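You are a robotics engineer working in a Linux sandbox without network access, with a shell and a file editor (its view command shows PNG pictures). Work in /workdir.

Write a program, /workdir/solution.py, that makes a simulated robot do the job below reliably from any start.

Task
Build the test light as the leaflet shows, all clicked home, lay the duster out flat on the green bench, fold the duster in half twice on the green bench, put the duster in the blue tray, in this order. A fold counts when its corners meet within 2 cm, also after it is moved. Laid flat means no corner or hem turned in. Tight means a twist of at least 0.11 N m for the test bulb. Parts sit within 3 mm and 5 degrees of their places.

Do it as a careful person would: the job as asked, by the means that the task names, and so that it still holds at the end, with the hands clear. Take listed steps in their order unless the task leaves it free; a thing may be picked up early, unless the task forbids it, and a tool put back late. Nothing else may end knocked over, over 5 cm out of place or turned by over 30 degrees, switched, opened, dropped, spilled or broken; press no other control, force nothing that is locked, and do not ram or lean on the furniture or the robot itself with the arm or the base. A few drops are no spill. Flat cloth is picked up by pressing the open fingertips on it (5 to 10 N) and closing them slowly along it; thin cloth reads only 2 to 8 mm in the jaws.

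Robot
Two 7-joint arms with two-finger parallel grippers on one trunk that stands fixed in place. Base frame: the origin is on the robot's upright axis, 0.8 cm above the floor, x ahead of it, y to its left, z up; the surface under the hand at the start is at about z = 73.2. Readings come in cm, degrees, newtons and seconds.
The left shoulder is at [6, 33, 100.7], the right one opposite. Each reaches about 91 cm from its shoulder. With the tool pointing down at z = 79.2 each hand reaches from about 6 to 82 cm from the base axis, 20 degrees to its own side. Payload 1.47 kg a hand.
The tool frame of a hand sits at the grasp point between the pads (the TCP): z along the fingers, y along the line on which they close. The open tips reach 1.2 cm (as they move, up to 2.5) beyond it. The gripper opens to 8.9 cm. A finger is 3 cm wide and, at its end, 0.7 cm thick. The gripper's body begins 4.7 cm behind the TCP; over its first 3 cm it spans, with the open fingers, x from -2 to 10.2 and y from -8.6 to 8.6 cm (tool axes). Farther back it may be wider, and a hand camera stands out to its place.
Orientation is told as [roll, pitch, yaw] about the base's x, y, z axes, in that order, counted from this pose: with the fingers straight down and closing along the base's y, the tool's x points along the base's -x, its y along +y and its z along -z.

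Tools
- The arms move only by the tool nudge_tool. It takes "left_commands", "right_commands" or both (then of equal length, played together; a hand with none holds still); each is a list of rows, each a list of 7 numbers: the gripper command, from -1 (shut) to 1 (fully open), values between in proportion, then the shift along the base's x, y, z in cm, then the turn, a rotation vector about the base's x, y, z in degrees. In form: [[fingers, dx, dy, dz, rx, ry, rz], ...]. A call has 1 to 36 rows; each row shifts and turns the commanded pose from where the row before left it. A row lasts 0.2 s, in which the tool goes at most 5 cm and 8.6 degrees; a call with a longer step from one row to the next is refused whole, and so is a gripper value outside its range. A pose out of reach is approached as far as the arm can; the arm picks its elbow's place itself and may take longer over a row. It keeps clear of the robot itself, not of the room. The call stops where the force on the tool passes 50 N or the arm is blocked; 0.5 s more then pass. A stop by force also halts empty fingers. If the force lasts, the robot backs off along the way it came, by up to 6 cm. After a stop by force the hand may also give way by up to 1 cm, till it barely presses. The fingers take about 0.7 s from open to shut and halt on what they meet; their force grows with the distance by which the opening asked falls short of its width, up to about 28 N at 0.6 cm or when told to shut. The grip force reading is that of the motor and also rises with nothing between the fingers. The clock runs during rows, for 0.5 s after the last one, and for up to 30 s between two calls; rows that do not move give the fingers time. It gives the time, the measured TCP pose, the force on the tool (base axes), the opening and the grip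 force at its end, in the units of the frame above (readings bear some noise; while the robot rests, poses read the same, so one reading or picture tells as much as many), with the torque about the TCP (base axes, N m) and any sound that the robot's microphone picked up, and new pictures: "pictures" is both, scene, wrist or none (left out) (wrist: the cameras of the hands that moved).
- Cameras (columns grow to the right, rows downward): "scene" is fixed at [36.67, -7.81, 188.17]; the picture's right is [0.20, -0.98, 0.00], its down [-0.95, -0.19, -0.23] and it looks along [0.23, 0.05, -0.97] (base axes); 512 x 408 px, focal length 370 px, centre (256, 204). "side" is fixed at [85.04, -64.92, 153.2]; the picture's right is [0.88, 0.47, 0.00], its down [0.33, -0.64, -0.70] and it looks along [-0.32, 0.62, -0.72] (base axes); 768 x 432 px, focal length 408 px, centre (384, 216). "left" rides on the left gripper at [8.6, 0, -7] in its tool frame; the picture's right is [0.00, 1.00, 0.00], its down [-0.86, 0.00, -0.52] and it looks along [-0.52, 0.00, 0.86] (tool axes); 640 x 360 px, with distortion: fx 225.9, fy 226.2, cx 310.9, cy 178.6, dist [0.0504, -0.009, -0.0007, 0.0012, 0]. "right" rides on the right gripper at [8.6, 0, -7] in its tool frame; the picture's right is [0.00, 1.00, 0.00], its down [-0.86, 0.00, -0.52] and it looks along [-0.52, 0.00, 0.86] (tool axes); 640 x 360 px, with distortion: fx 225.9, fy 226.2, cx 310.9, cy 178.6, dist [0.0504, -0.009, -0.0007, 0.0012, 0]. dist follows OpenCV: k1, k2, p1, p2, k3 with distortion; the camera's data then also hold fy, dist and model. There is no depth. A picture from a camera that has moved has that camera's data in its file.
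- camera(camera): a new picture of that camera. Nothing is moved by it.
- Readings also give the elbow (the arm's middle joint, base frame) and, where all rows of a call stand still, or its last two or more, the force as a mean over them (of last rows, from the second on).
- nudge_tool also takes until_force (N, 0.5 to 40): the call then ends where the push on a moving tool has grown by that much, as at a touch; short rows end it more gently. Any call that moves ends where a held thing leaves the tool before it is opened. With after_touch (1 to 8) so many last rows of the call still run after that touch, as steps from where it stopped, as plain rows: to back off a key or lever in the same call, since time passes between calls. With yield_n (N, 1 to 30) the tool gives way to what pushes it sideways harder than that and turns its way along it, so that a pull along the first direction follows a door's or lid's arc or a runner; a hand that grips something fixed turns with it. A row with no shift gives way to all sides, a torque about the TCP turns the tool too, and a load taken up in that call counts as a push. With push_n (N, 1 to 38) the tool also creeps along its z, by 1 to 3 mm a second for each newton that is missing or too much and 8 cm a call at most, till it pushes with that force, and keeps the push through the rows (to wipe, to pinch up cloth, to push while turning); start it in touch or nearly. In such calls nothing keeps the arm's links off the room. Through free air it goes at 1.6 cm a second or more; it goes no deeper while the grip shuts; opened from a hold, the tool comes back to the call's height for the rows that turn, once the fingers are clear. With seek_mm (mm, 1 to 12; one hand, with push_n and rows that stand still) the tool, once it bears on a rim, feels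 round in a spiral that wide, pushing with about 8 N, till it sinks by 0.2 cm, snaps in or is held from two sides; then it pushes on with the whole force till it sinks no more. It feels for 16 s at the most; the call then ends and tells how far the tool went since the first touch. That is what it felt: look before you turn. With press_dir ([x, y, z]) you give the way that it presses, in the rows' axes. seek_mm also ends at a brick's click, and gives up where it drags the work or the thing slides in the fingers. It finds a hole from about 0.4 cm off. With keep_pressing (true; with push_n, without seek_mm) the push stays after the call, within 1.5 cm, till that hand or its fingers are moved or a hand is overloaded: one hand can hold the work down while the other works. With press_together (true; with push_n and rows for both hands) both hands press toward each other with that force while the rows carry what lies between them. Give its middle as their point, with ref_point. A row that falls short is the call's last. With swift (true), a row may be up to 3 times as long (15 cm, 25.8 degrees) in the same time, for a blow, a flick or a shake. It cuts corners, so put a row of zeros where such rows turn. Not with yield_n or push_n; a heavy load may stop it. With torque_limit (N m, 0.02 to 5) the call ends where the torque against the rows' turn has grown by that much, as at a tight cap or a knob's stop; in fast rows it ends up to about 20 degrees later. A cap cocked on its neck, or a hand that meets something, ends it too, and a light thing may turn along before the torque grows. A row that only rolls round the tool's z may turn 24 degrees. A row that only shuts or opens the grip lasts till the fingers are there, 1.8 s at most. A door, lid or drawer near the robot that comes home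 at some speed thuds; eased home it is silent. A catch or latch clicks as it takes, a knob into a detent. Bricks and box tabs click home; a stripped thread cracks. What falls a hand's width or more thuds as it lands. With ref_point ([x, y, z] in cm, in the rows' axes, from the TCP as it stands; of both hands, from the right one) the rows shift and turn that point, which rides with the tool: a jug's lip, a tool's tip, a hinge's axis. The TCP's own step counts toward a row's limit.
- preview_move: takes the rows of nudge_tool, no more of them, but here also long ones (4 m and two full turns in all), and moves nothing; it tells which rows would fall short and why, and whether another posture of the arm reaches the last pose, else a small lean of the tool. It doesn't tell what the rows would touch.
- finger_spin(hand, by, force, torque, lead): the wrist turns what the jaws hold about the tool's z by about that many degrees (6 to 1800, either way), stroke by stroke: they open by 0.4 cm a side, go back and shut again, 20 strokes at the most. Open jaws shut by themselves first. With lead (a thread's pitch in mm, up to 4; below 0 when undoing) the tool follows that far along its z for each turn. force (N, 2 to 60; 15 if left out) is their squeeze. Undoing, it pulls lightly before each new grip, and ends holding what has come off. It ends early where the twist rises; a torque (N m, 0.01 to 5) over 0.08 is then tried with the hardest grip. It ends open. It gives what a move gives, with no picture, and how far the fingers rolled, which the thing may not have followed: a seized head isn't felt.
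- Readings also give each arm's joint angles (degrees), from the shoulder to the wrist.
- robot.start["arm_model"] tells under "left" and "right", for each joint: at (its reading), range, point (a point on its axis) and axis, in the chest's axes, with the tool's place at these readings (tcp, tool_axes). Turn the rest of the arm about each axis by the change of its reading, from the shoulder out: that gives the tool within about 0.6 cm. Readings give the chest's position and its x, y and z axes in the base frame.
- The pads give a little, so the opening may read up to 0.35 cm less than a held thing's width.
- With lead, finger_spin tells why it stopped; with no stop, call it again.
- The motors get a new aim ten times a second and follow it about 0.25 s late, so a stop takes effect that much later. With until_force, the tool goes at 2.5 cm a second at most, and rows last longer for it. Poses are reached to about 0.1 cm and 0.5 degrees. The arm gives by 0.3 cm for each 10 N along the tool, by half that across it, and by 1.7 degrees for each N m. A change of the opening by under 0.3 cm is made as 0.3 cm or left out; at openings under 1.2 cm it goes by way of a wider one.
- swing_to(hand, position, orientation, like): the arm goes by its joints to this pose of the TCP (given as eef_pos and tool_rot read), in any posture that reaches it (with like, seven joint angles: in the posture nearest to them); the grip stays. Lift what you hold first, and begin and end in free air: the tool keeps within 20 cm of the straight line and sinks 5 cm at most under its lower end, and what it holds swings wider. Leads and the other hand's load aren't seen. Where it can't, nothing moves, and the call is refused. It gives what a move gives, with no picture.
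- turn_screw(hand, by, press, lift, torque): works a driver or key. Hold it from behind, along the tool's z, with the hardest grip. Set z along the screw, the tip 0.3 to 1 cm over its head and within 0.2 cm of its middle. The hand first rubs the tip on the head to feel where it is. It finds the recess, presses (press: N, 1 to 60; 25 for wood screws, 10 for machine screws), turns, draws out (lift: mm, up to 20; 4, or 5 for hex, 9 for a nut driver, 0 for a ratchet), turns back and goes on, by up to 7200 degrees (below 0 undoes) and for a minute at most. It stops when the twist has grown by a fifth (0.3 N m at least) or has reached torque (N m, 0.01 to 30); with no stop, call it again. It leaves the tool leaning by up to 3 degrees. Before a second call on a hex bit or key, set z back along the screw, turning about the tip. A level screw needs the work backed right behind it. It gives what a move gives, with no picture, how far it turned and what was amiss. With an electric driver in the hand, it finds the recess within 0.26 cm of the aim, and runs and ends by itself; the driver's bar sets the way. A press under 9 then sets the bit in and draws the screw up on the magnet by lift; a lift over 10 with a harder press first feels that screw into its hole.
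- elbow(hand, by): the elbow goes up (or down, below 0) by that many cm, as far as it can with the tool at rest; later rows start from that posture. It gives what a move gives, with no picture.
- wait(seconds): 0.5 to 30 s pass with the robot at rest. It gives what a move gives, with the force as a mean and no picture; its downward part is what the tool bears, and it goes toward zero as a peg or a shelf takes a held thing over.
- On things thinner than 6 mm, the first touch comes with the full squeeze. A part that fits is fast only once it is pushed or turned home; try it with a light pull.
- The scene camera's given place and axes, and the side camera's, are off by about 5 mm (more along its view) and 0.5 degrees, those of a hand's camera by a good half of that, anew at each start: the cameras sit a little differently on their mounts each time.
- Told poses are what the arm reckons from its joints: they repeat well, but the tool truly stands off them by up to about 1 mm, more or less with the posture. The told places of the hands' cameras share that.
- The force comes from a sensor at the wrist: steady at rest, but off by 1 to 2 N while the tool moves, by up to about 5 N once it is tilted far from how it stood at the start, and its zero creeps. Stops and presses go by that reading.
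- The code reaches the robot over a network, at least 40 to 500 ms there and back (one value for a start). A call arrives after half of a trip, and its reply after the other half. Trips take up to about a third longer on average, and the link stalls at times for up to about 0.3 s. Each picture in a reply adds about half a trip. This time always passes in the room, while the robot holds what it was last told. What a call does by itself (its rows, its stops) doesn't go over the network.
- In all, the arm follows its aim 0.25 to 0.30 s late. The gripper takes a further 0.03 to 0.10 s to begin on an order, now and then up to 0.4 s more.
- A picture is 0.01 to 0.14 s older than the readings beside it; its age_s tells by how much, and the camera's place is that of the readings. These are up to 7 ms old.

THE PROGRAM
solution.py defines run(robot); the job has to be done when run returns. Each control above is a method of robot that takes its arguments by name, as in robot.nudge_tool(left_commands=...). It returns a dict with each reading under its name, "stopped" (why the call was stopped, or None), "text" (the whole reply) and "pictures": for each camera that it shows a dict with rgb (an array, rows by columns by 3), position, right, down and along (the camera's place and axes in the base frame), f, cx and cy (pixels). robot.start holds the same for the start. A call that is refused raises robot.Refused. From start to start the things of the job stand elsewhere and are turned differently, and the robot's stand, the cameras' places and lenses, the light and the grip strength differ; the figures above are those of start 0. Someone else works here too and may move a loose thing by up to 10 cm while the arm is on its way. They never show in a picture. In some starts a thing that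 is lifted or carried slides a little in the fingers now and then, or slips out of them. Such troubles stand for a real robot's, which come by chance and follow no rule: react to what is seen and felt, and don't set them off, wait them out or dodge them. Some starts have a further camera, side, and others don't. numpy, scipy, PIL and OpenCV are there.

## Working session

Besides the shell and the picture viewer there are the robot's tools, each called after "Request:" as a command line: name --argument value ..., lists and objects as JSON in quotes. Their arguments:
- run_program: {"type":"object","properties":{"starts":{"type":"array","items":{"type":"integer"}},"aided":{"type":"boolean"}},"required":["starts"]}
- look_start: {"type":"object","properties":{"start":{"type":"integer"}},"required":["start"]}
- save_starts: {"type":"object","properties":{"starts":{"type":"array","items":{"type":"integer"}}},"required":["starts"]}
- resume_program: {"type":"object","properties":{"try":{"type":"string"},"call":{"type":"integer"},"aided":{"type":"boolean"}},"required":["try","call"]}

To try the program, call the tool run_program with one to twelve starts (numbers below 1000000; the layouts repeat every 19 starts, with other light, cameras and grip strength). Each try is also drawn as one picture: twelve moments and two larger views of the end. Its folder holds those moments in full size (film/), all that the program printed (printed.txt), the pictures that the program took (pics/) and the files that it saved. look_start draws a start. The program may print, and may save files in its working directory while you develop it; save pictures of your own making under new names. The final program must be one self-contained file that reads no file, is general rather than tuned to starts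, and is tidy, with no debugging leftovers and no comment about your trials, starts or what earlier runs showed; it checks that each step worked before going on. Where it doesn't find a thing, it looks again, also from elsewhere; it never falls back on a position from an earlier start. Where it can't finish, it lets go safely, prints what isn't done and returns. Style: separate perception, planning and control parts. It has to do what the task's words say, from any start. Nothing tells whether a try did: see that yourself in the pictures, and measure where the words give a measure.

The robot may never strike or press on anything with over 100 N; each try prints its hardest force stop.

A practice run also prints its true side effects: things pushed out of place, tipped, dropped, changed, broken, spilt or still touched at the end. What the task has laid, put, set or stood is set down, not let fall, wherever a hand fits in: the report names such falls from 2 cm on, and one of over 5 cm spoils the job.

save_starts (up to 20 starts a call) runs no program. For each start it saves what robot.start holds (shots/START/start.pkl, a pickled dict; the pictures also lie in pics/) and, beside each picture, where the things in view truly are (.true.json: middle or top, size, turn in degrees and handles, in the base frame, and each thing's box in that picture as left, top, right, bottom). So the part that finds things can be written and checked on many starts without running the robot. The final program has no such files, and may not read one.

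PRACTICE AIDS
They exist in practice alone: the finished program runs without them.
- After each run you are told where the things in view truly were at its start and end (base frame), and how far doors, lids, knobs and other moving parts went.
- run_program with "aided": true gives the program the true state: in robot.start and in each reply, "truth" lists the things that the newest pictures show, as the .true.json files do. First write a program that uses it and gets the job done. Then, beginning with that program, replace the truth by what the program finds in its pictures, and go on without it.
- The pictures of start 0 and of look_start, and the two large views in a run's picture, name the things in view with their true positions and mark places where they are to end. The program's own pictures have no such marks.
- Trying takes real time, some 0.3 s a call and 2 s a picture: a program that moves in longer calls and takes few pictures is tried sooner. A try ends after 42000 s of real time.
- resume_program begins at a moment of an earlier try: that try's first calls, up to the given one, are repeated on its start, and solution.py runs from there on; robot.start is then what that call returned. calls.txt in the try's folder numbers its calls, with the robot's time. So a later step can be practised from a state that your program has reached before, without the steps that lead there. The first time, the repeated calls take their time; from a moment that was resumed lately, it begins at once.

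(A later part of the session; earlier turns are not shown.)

```bash
cd /workdir; wc -l src/*.py; cat src/30_cloth.py
```

```text
   112 src/00_head.py
   169 src/10_models.py
   118 src/20_view.py
    65 src/24_board.py
    90 src/26_parts.py
    82 src/28_bench.py
    72 src/30_cloth.py
    62 src/40_arm.py
   148 src/45_space.py
   218 src/50_grasp.py
   121 src/55_fold.py
   232 src/60_hand.py
    96 src/70_cell.py
   257 src/75_build.py
   144 src/80_duster.py
    25 src/90_run.py
  2011 total
class Outline:
    """The outline of the duster or the tray, seen from above."""

    CELL = 0.125

    def __init__(self, places, patch, seen):
        contour = max(cv2.findContours(patch.astype(np.uint8), cv2.RETR_EXTERNAL, cv2.CHAIN_APPROX_NONE)[0], key=len)[:, 0]
        disc = (length(grid((-2.5, -2.5), (2.5, 2.5), self.CELL)) <= 2.5).astype(np.float32)
        edge = contour[:, 1], contour[:, 0]
        self.points, self.middle, self.area = places[edge], places[patch].mean(0), patch.sum() * self.CELL ** 2
        self.is_whole = bool(ndimage.binary_erosion(seen, iterations=4)[edge].all())
        sums = cv2.filter2D(at_height(places, 1) * patch[..., None], -1, disc / disc.sum())[edge]
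        self.sharpness = 1 - 2 * sums[:, 2]
        self.inward = unit(sums[:, :2] / sums[:, 2:] - self.points)
        self.yaw = cv2.minAreaRect(self.points.astype(np.float32))[2]

    @classmethod
    def find(cls, views, colour, height, low, high):
        """The largest patch of that colour within the rectangle, or None."""
        places = grid(low, high, cls.CELL)
        points = at_height(places, height)
        own = sum(view.sample(view.colours[colour], points) for view in views)
        seen = sum(view.sample(view.unhidden, points) for view in views)
        patches, count = ndimage.label(ndimage.binary_opening(own > 0.5 * seen))
        sizes = np.bincount(patches.ravel())[1:] * cls.CELL ** 2
        if not count or sizes.max() < 40:
            return None
        return cls(places, ndimage.binary_fill_holes(patches == np.argmax(sizes) + 1), seen > 0.5)

    def axes(self, direction=(1, 0)):
        """The direction of the sides that is nearest to the given one, and the one to the left of it."""
        yaw = self.yaw + 90 * np.round((bearing(direction) - self.yaw) / 90)
        return heading(np.array([yaw, yaw + 90]))

    def corners(self, direction=(1, 0)):
        """The corners as seen along that direction, indexed [behind or ahead, left or right]."""
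        diagonals = np.array([[(-1, 1), (-1, -1)], [(1, 1), (1, -1)]]) @ self.axes(direction)
        return self.points[np.argmax(diagonals @ self.points.T, -1)]

    def spans(self, direction=(1, 0)):
        """Where the outline begins and ends along that direction, from its middle, in six lanes from left to right."""
        along, across = self.axes(direction) @ (self.points - self.middle).T
        lanes = np.linspace(across.max() - 2.2, across.min() + 2.2, 6)
        return np.array([np.percentile(along[np.abs(across - lane) < 0.5], (25, 75)) for lane in lanes])

    def is_seen_in(self, view, colour, height):
        """Whether the view shows the outline where it was."""
        inside, outside = (at_height(self.points + self.inward * depth, height) for depth in (0.7, -0.9))
        wrong = view.sample(view.colours["green"], inside) + view.sample(view.colours[colour], outside)
        return wrong.sum() < 0.25 * view.sample(view.unhidden, inside).sum() + 1


def is_flat(duster):
    """Whether the duster has its full size everywhere and four sharp corners."""
    if duster.area < 0.945 * DUSTER_SIDE ** 2:
        return False
    widths = np.diff([duster.spans(axis) for axis in duster.axes()])
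    sharpness = [duster.sharpness[length(duster.points - corner) < 0.6].max() for corner in duster.corners().reshape(4, 2)]
    return widths.min() > 0.955 * DUSTER_SIDE and min(sharpness) > 0.33


def is_folded(duster, folds):
    """Whether the duster has the shape that the folds give it; each is the direction in which its crease lies."""
    if not folds:
        return is_flat(duster)
    sizes = np.array([DUSTER_SIDE / 2, DUSTER_SIDE / len(folds)])
    if abs(duster.area / sizes.prod() - 1) > 0.2:
        return False
    excess = np.diff([duster.spans(axis) for axis in duster.axes(folds[0])])[..., 0] - sizes[:, None]
    return excess.min() > -2 and excess.max() < 2
```

```bash
cd /workdir; cat src/55_fold.py; cat src/80_duster.py; cat src/90_run.py
```

```text
def cloth_poses(space, hand, tips, attitudes, opening, leans=0.0, margin=0.5):
    """The easiest poses that bring the fingertips' lowest edge through the points, or None, and their cost.

    `attitudes` offers an azimuth, a lean and a cost for the whole way; `leans` adds a lean for each point.
    Off the surface, the hand leans further where that eases its reach.
    """
    best, lowest, easings = None, np.inf, np.array([0, 8, -8, 16, -16, 26, -26, 38])
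    leans = leans + easings[:, None, None] * heading(hand.outward(tips)) * (tips[:, 2:] != PRESS_HEIGHT)
    for azimuth, lean, cost in sorted(attitudes, key=lambda offer: offer[2]):
        if cost >= lowest:
            break
        rotations = np.array([[attitude(azimuth, lean + more) for more in row] for row in leans])
        poses = tips_at(tips + UP * PAD_HALF_WIDTH * np.abs(rotations[..., 2, :1]), rotations, opening)
        costs = space.strain(hand, poses.reshape(-1, 4, 4)).reshape(poses.shape[:2]) + np.abs(easings)[:, None] / 12
        poses = poses[np.argmin(costs, 0), np.arange(len(tips))]
        cost += costs.min(0).sum() / 2
        gap = space.clearance(poses, opening).min() if cost < lowest else 0
        if gap > margin and cost + 3 * max(1.2 - gap, 0) < lowest:
            best, lowest = poses, cost + 3 * max(1.2 - gap, 0)
    return best, lowest


def pinch_attitudes(*sides):
    """Attitudes with the camera on one of these sides and both fingertips at the same height."""
    return [(bearing(side), side * lean, abs(lean) / 4) for side in sides for lean in (0, 7, -7, 14, -14, 21, -21, 28)]


def plan_tug(space, hand, duster, way, goal):
    """Poses that press on the duster's corner that points that way, and drag it to the goal or as near as is clear."""
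    liking = duster.points @ unit(way) + 10 * duster.sharpness
    for _ in range(6):
        index = np.argmax(liking)
        start = duster.points[index] + 1.2 * duster.inward[index]
        liking[length(duster.points - start) < 2.5] = -np.inf
        outward = heading(hand.outward(start))
        attitudes = [(bearing(goal - start) + flip + angle, outward * lean, abs(angle) / 30 + abs(lean) / 8)
                     for flip in (0, 180) for angle in (0, 30, -30, 60, -60, 90) for lean in (0, 12, -12, 24, -24, 36)]
        for share in (1, 0.9, 0.8, 0.6):
            way_along = np.linspace(start, start + share * (goal - start), 6)
            tips = at_height(way_along[[0, *range(6), -1]], [7] + [PRESS_HEIGHT] * 6 + [7])
            poses, _ = cloth_poses(space, hand, tips, attitudes, TUG_OPENING, margin=0.8)
            if poses is not None:
                return poses[[0, 1, -2, -1]]
    raise Mishap("there is no room to drag it")


@dataclass
class Lay:
    """How hands pinch up the duster and lay it down again. Each station has a pose for each hand."""

    hands: tuple
    stations: np.ndarray
    along: np.ndarray
    width: float
    cost: float


def plan_fold(scene, space, hands, corners, insets, width):
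    """The easiest fold in half of a duster with these corners, or None.

    The hands pinch the crease, each at its inset from the left edge, and lift it until both halves hang.
    Then they draw it along as they lower it. The half that ends on top gains some length in that, so it is given less.
    """
    best, hang = None, (DUSTER_SIDE - width) / 2
    left, right = corners.mean(0)
    across = unit(left - right)
    runs, heights, leans = np.array([(0, hang + 1.5, 0), (4, hang - 0.8, 0), (8, hang - 3.7, 9), (12, 3.5, 21),
                                     (15, 1.2, 30), (18.5, 6, 20)]).T
    for sign, back in itertools.product((1, -1), (6, 3, 9, 0, 12, 15)):
        along = sign * np.array([across[1], -across[0]])
        swept = np.linspace(left, right, 15)[:, None] + (np.arange(18)[:, None] - back) * along
        room = min(space.tree.query(at_height(swept, 0.5))[0].min(), swept[..., 0].min() - scene.low[0] - 1)
        if room < 0.3:
            continue
        sides = [across * np.sign(across[1])] if len(hands) > 1 else [across, -across]
        ways, cost = [], abs(back - 6) / 6 + max(2 - room, 0)
        for hand, inset in zip(hands, insets):
            pinch = left + (right - left) * inset - along * TOP_LAYER_GAIN / 2
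            tips = at_height(pinch + np.outer([0, 0, *(runs - back)], along), [PRESS_HEIGHT, heights[0], *heights])
            way, effort = cloth_poses(space, hand, tips, pinch_attitudes(*sides), width, np.outer([0, 0, *leans], -along))
            ways, cost = ways + [way], cost + effort
        if cost < (best.cost if best else np.inf):
            best = Lay(hands, np.stack(ways, 1), along, width, cost)
    return best


def plan_first_fold(scene, space, hands, corners):
    return plan_fold(scene, space, hands, corners, (0.088, 0.912), 5.5)


def folding_place(scene, hands):
    """Where between the board and the tray the open duster is easiest to fold."""
    space, square = scene.space(), np.array([[(-1, 1), (-1, -1)], [(1, 1), (1, -1)]]) * DUSTER_SIDE / 2
    roomiest = np.array([scene.low[0] + 19.5, (BOARD_SIZE[1] / 2 + scene.tray[1, 3] - TRAY_SIDE / 2) / 2])
    best, lowest = roomiest, np.inf
    for offset in itertools.product((0, -3, -5, 3), (0, 1.5, -1.5)):
        lay = length(offset) < lowest and plan_first_fold(scene, space, hands, square + roomiest + offset)
        if lay and lay.cost + length(offset) < lowest:
            best, lowest = roomiest + offset, lay.cost + length(offset)
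    return best


def plan_stow(scene, hand, duster, folds):
    """The poses that pinch and lift the folded duster, and those that lay it in the tray with its hems trailing."""
    space, width, hang = scene.space(), 6.5, 5.7
    along, across = duster.axes(folds[0])
    pinch = duster.middle + 2.2 * along - 1.5 * duster.axes(folds[1])[0]
    runs, heights = np.array([(-6.5, hang + 5), (-6.5, hang + 0.7), (-2.5, hang - 1.2), (1.5, 0.4 * hang), (3, 0.6)]).T
    best, lowest = None, np.inf
    for side in (1, -1):
        lift, cost = cloth_poses(space, hand, at_height([pinch] * 2, [PRESS_HEIGHT, hang + 5]), pinch_attitudes(side * across), width)
        for yaw in bearing(scene.tray[:3, 0]) + np.arange(0, 360, 90) if lift is not None else ():
            swivel = wrap(yaw - bearing(along))
            tips = at_height(scene.tray[:2, 3] + runs[:, None] * heading(yaw), heights + TRAY_FLOOR)
            held = (*azimuth_and_lean(turn(UP * swivel) @ lift[0, :3, :3]), cost + abs(swivel) / 60)
            lay, total = cloth_poses(space, hand, tips, [held], width)
            if total < lowest:
                best, lowest = Lay((hand,), np.concatenate([lift, lay])[:, None], heading(yaw), width, total), total
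    return best


class Folder:
    """Lays the duster out flat, folds it twice and puts it in the tray. It looks at the duster before each step."""

    TUGS = np.array([(1, 1), (-1, -1), (1, -1), (-1, 1)])

    def __init__(self, cell):
        self.cell, self.scene, self.hand = cell, cell.scene, cell.use(cell.left)
        self.folds, self.tugs = [], 0
        self.survey()
        self.place = self.last_seen = folding_place(self.scene, cell.hands)

    def survey(self):
        """Looks over the bench between the board and the wall."""
        views, wall = [], self.scene.high[1]
        for x, y in ((0, 8), (14, 27), (-10, 30), (-3, wall - 15), (8, wall - 20), (-12, wall - 20)):
            try:
                views.append(self.cell.look(self.hand, slab(24, 24, 0, 1) + (x, y, 0), 34))
                if len(views) > 3:
                    return self.scene.update_tray(views)
            except Mishap as mishap:
                print(f"Looking for the tray: {mishap}.")
        raise Failure("the blue tray is nowhere to be seen")

    def finish(self):
        for _ in self.cell.rounds(45):
            try:
                duster = self.look()
                if not is_folded(duster, self.folds):
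                    self.folds = []
                    self.spread(duster)
                elif not self.folds:
                    self.fold_first(duster)
                elif len(self.folds) == 1:
                    self.fold_second(duster)
                elif not self.is_in_tray(duster.points):
                    self.stow(duster)
                else:
                    return
            except Mishap as mishap:
                print(f"The duster: {mishap}; looking again.")
                for hand in self.cell.hands:
                    hand.let_go()
        raise Failure("the duster won't take its shape")

    def is_in_tray(self, places):
        return np.abs(apply(inverse(self.scene.tray), at_height(places, 0))).max() < TRAY_SIDE / 2

    def level(self):
        """The height of the duster's outline."""
        return 0.15 + 0.2 * len(self.folds) + TRAY_FLOOR * self.is_in_tray(self.last_seen)

    def look(self):
        """The duster's outline, from above the place where it should be or else from wherever it is found."""
        hand, side = self.cell.use(self.hand), (34, 30, 19)[len(self.folds)]
        elsewhere = iter([self.place, self.scene.tray[:2, 3], (10, 10), (-10, 10), (15, 40)])
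        for _ in range(8):
            view = self.cell.look(hand, slab(side, side, 0, 0) + at_height(self.last_seen, 0), 5 + side)
            duster = Outline.find([view], "yellow", self.level(), (self.scene.low[0] - 4, -10), (30, self.scene.high[1]))
            self.last_seen = duster.middle if duster else next(elsewhere, self.place)
            if duster and duster.is_whole:
                return duster
            side = min(side + 3, 40)
        raise Failure("the duster is nowhere to be seen")

    def check_unmoved(self, hand, duster):
        hand.rest()
        if not duster.is_seen_in(hand.view(), "yellow", self.level()):
            raise Mishap("it has moved")

    def spread(self, duster):
        """Drags the next corner out; what trails behind it is drawn flat."""
        way = self.TUGS[self.tugs % 4]
        self.tugs += 1
        self.tug(duster, way, self.place + way * (16.5, 13.5))

    def tug(self, duster, way, goal):
        hand, space = self.hand, self.scene.space()
        above, start, end, clear = plan_tug(space, hand, duster, way, np.maximum(goal, self.scene.low + 1.7))
        hand.travel(space, above, TUG_OPENING)
        hand.move(start, step=2.5)
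        count = int(length((end - start)[:3, 3]) / 2) + 1
        steps = [np.zeros(3)] * 3 + [(end - start)[:3, 3] / count] * count
        Team(hand).play([[hand.row(np.eye(4), pose_of(step))] for step in steps], push_n=4)
        hand.move(raised(hand.pose, 2), clear, step=3)
        self.last_seen = self.place

    def fold_first(self, duster):
        """Folds the flat duster with both hands, or drags it toward its place if they can't do that where it is."""
        lay = plan_first_fold(self.scene, self.scene.space(), self.cell.hands, duster.corners())
        if lay:
            self.fold(duster, lay)
        else:
            goals = self.place + self.TUGS * DUSTER_SIDE / 2
            lags = [goal @ way - (duster.points @ way).max() for goal, way in zip(goals, self.TUGS)]
            self.tug(duster, self.TUGS[np.argmax(lags)], goals[np.argmax(lags)])

    def fold_second(self, duster):
        to_left_hems = duster.axes(self.folds[0])[1]
        lay = plan_fold(self.scene, self.scene.space(), (self.hand,), duster.corners(to_left_hems), (0.41,), 6.5)
        if not lay:
            raise Failure("there is no room for the second fold")
        self.fold(duster, lay)

    def fold(self, duster, lay):
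        team = self.pinch(duster, lay, 6, (0.1, 0.62))
        team.move(*lay.stations[1:3], step=2.5)
        team.move(*lay.stations[3:-1], step=1.5)
        self.folds.append(lay.along)
        self.last_seen = lay.stations[-2, :, :2, 3].mean(0) - 6 * lay.along
        team.fingers(1.3, 2.2, 3, 3, 3, 3, shift=at_height(0.5 * lay.along, 0.3))
        team.move(lay.stations[-1], opening=3)

    def stow(self, duster):
        lay = plan_stow(self.scene, self.hand, duster, self.folds)
        if not lay:
            raise Failure("the tray is out of reach")
        team = self.pinch(duster, lay, 12, (0.4, 0.8))
        team.move(*lay.stations[1:3], step=2.5)
        team.move(*lay.stations[3:], step=1.5)
        self.last_seen = self.scene.tray[:2, 3]
        team.fingers(0, 0, *np.linspace(1.3, lay.width, 6), push_n=6)
        team.move([raised(self.hand.pose, 6)], opening=lay.width, step=2)

    def pinch(self, duster, lay, push, thickness):
        """Pinches up a pleat with each hand. Its thickness tells whether all layers are cleanly in the fingers."""
        space = self.scene.space()
        for hand, pose in zip(lay.hands, lay.stations[0]):
            self.cell.parked = [other for other in self.cell.parked if other is not hand]
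            hand.travel(space, raised(pose, 5), lay.width)
        self.check_unmoved(self.hand, duster)
        waiting = dict(zip(lay.hands, lay.stations[0]))
        for offset in (0, 0.3, -0.3, 0.55, -0.55):
            team = Team(*waiting)
            team.move([shifted(pose, offset * pose[:3, 1]) for pose in waiting.values()], step=2.5)
            team.fingers(lay.width, lay.width, *np.linspace(lay.width, 1.2, 7), 0, push_n=push)
            waiting = {hand: pose for hand, pose in waiting.items() if not thickness[0] < hand.opening < thickness[1]}
            if not waiting:
                return Team(*lay.hands)
            team = Team(*waiting)
            team.fingers(*np.linspace(1.3, lay.width, 6), push_n=push)
            team.move([raised(pose, 2.5) for pose in waiting.values()], opening=lay.width)
        raise Mishap("it can't be pinched")


def do_job(cell, to_do):
    """Works through the job and strikes each finished step off the list."""
    cell.find_bench()
    cell.use(cell.left)
    builder = Builder(cell)
    for part in KIT:
        builder.fit(part)
        to_do.pop(0)
    Folder(cell).finish()
    to_do.pop(0)


def run(robot):
    cell = Workcell(Link(robot))
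    to_do = [f"fit the {part.name}" for part in KIT] + ["lay the duster flat, fold it twice and put it in the tray"]
    try:
        do_job(cell, to_do)
    except (Failure, Mishap) as trouble:
        print(f"Stopped because {trouble}. Not done: {'; '.join(to_do)}.")
    for hand in cell.hands if cell.scene else ():
        try:
            hand.let_go()
            cell.park(hand)
        except Mishap as mishap:
            print(f"The {hand.side} hand isn't parked: {mishap}.")
```

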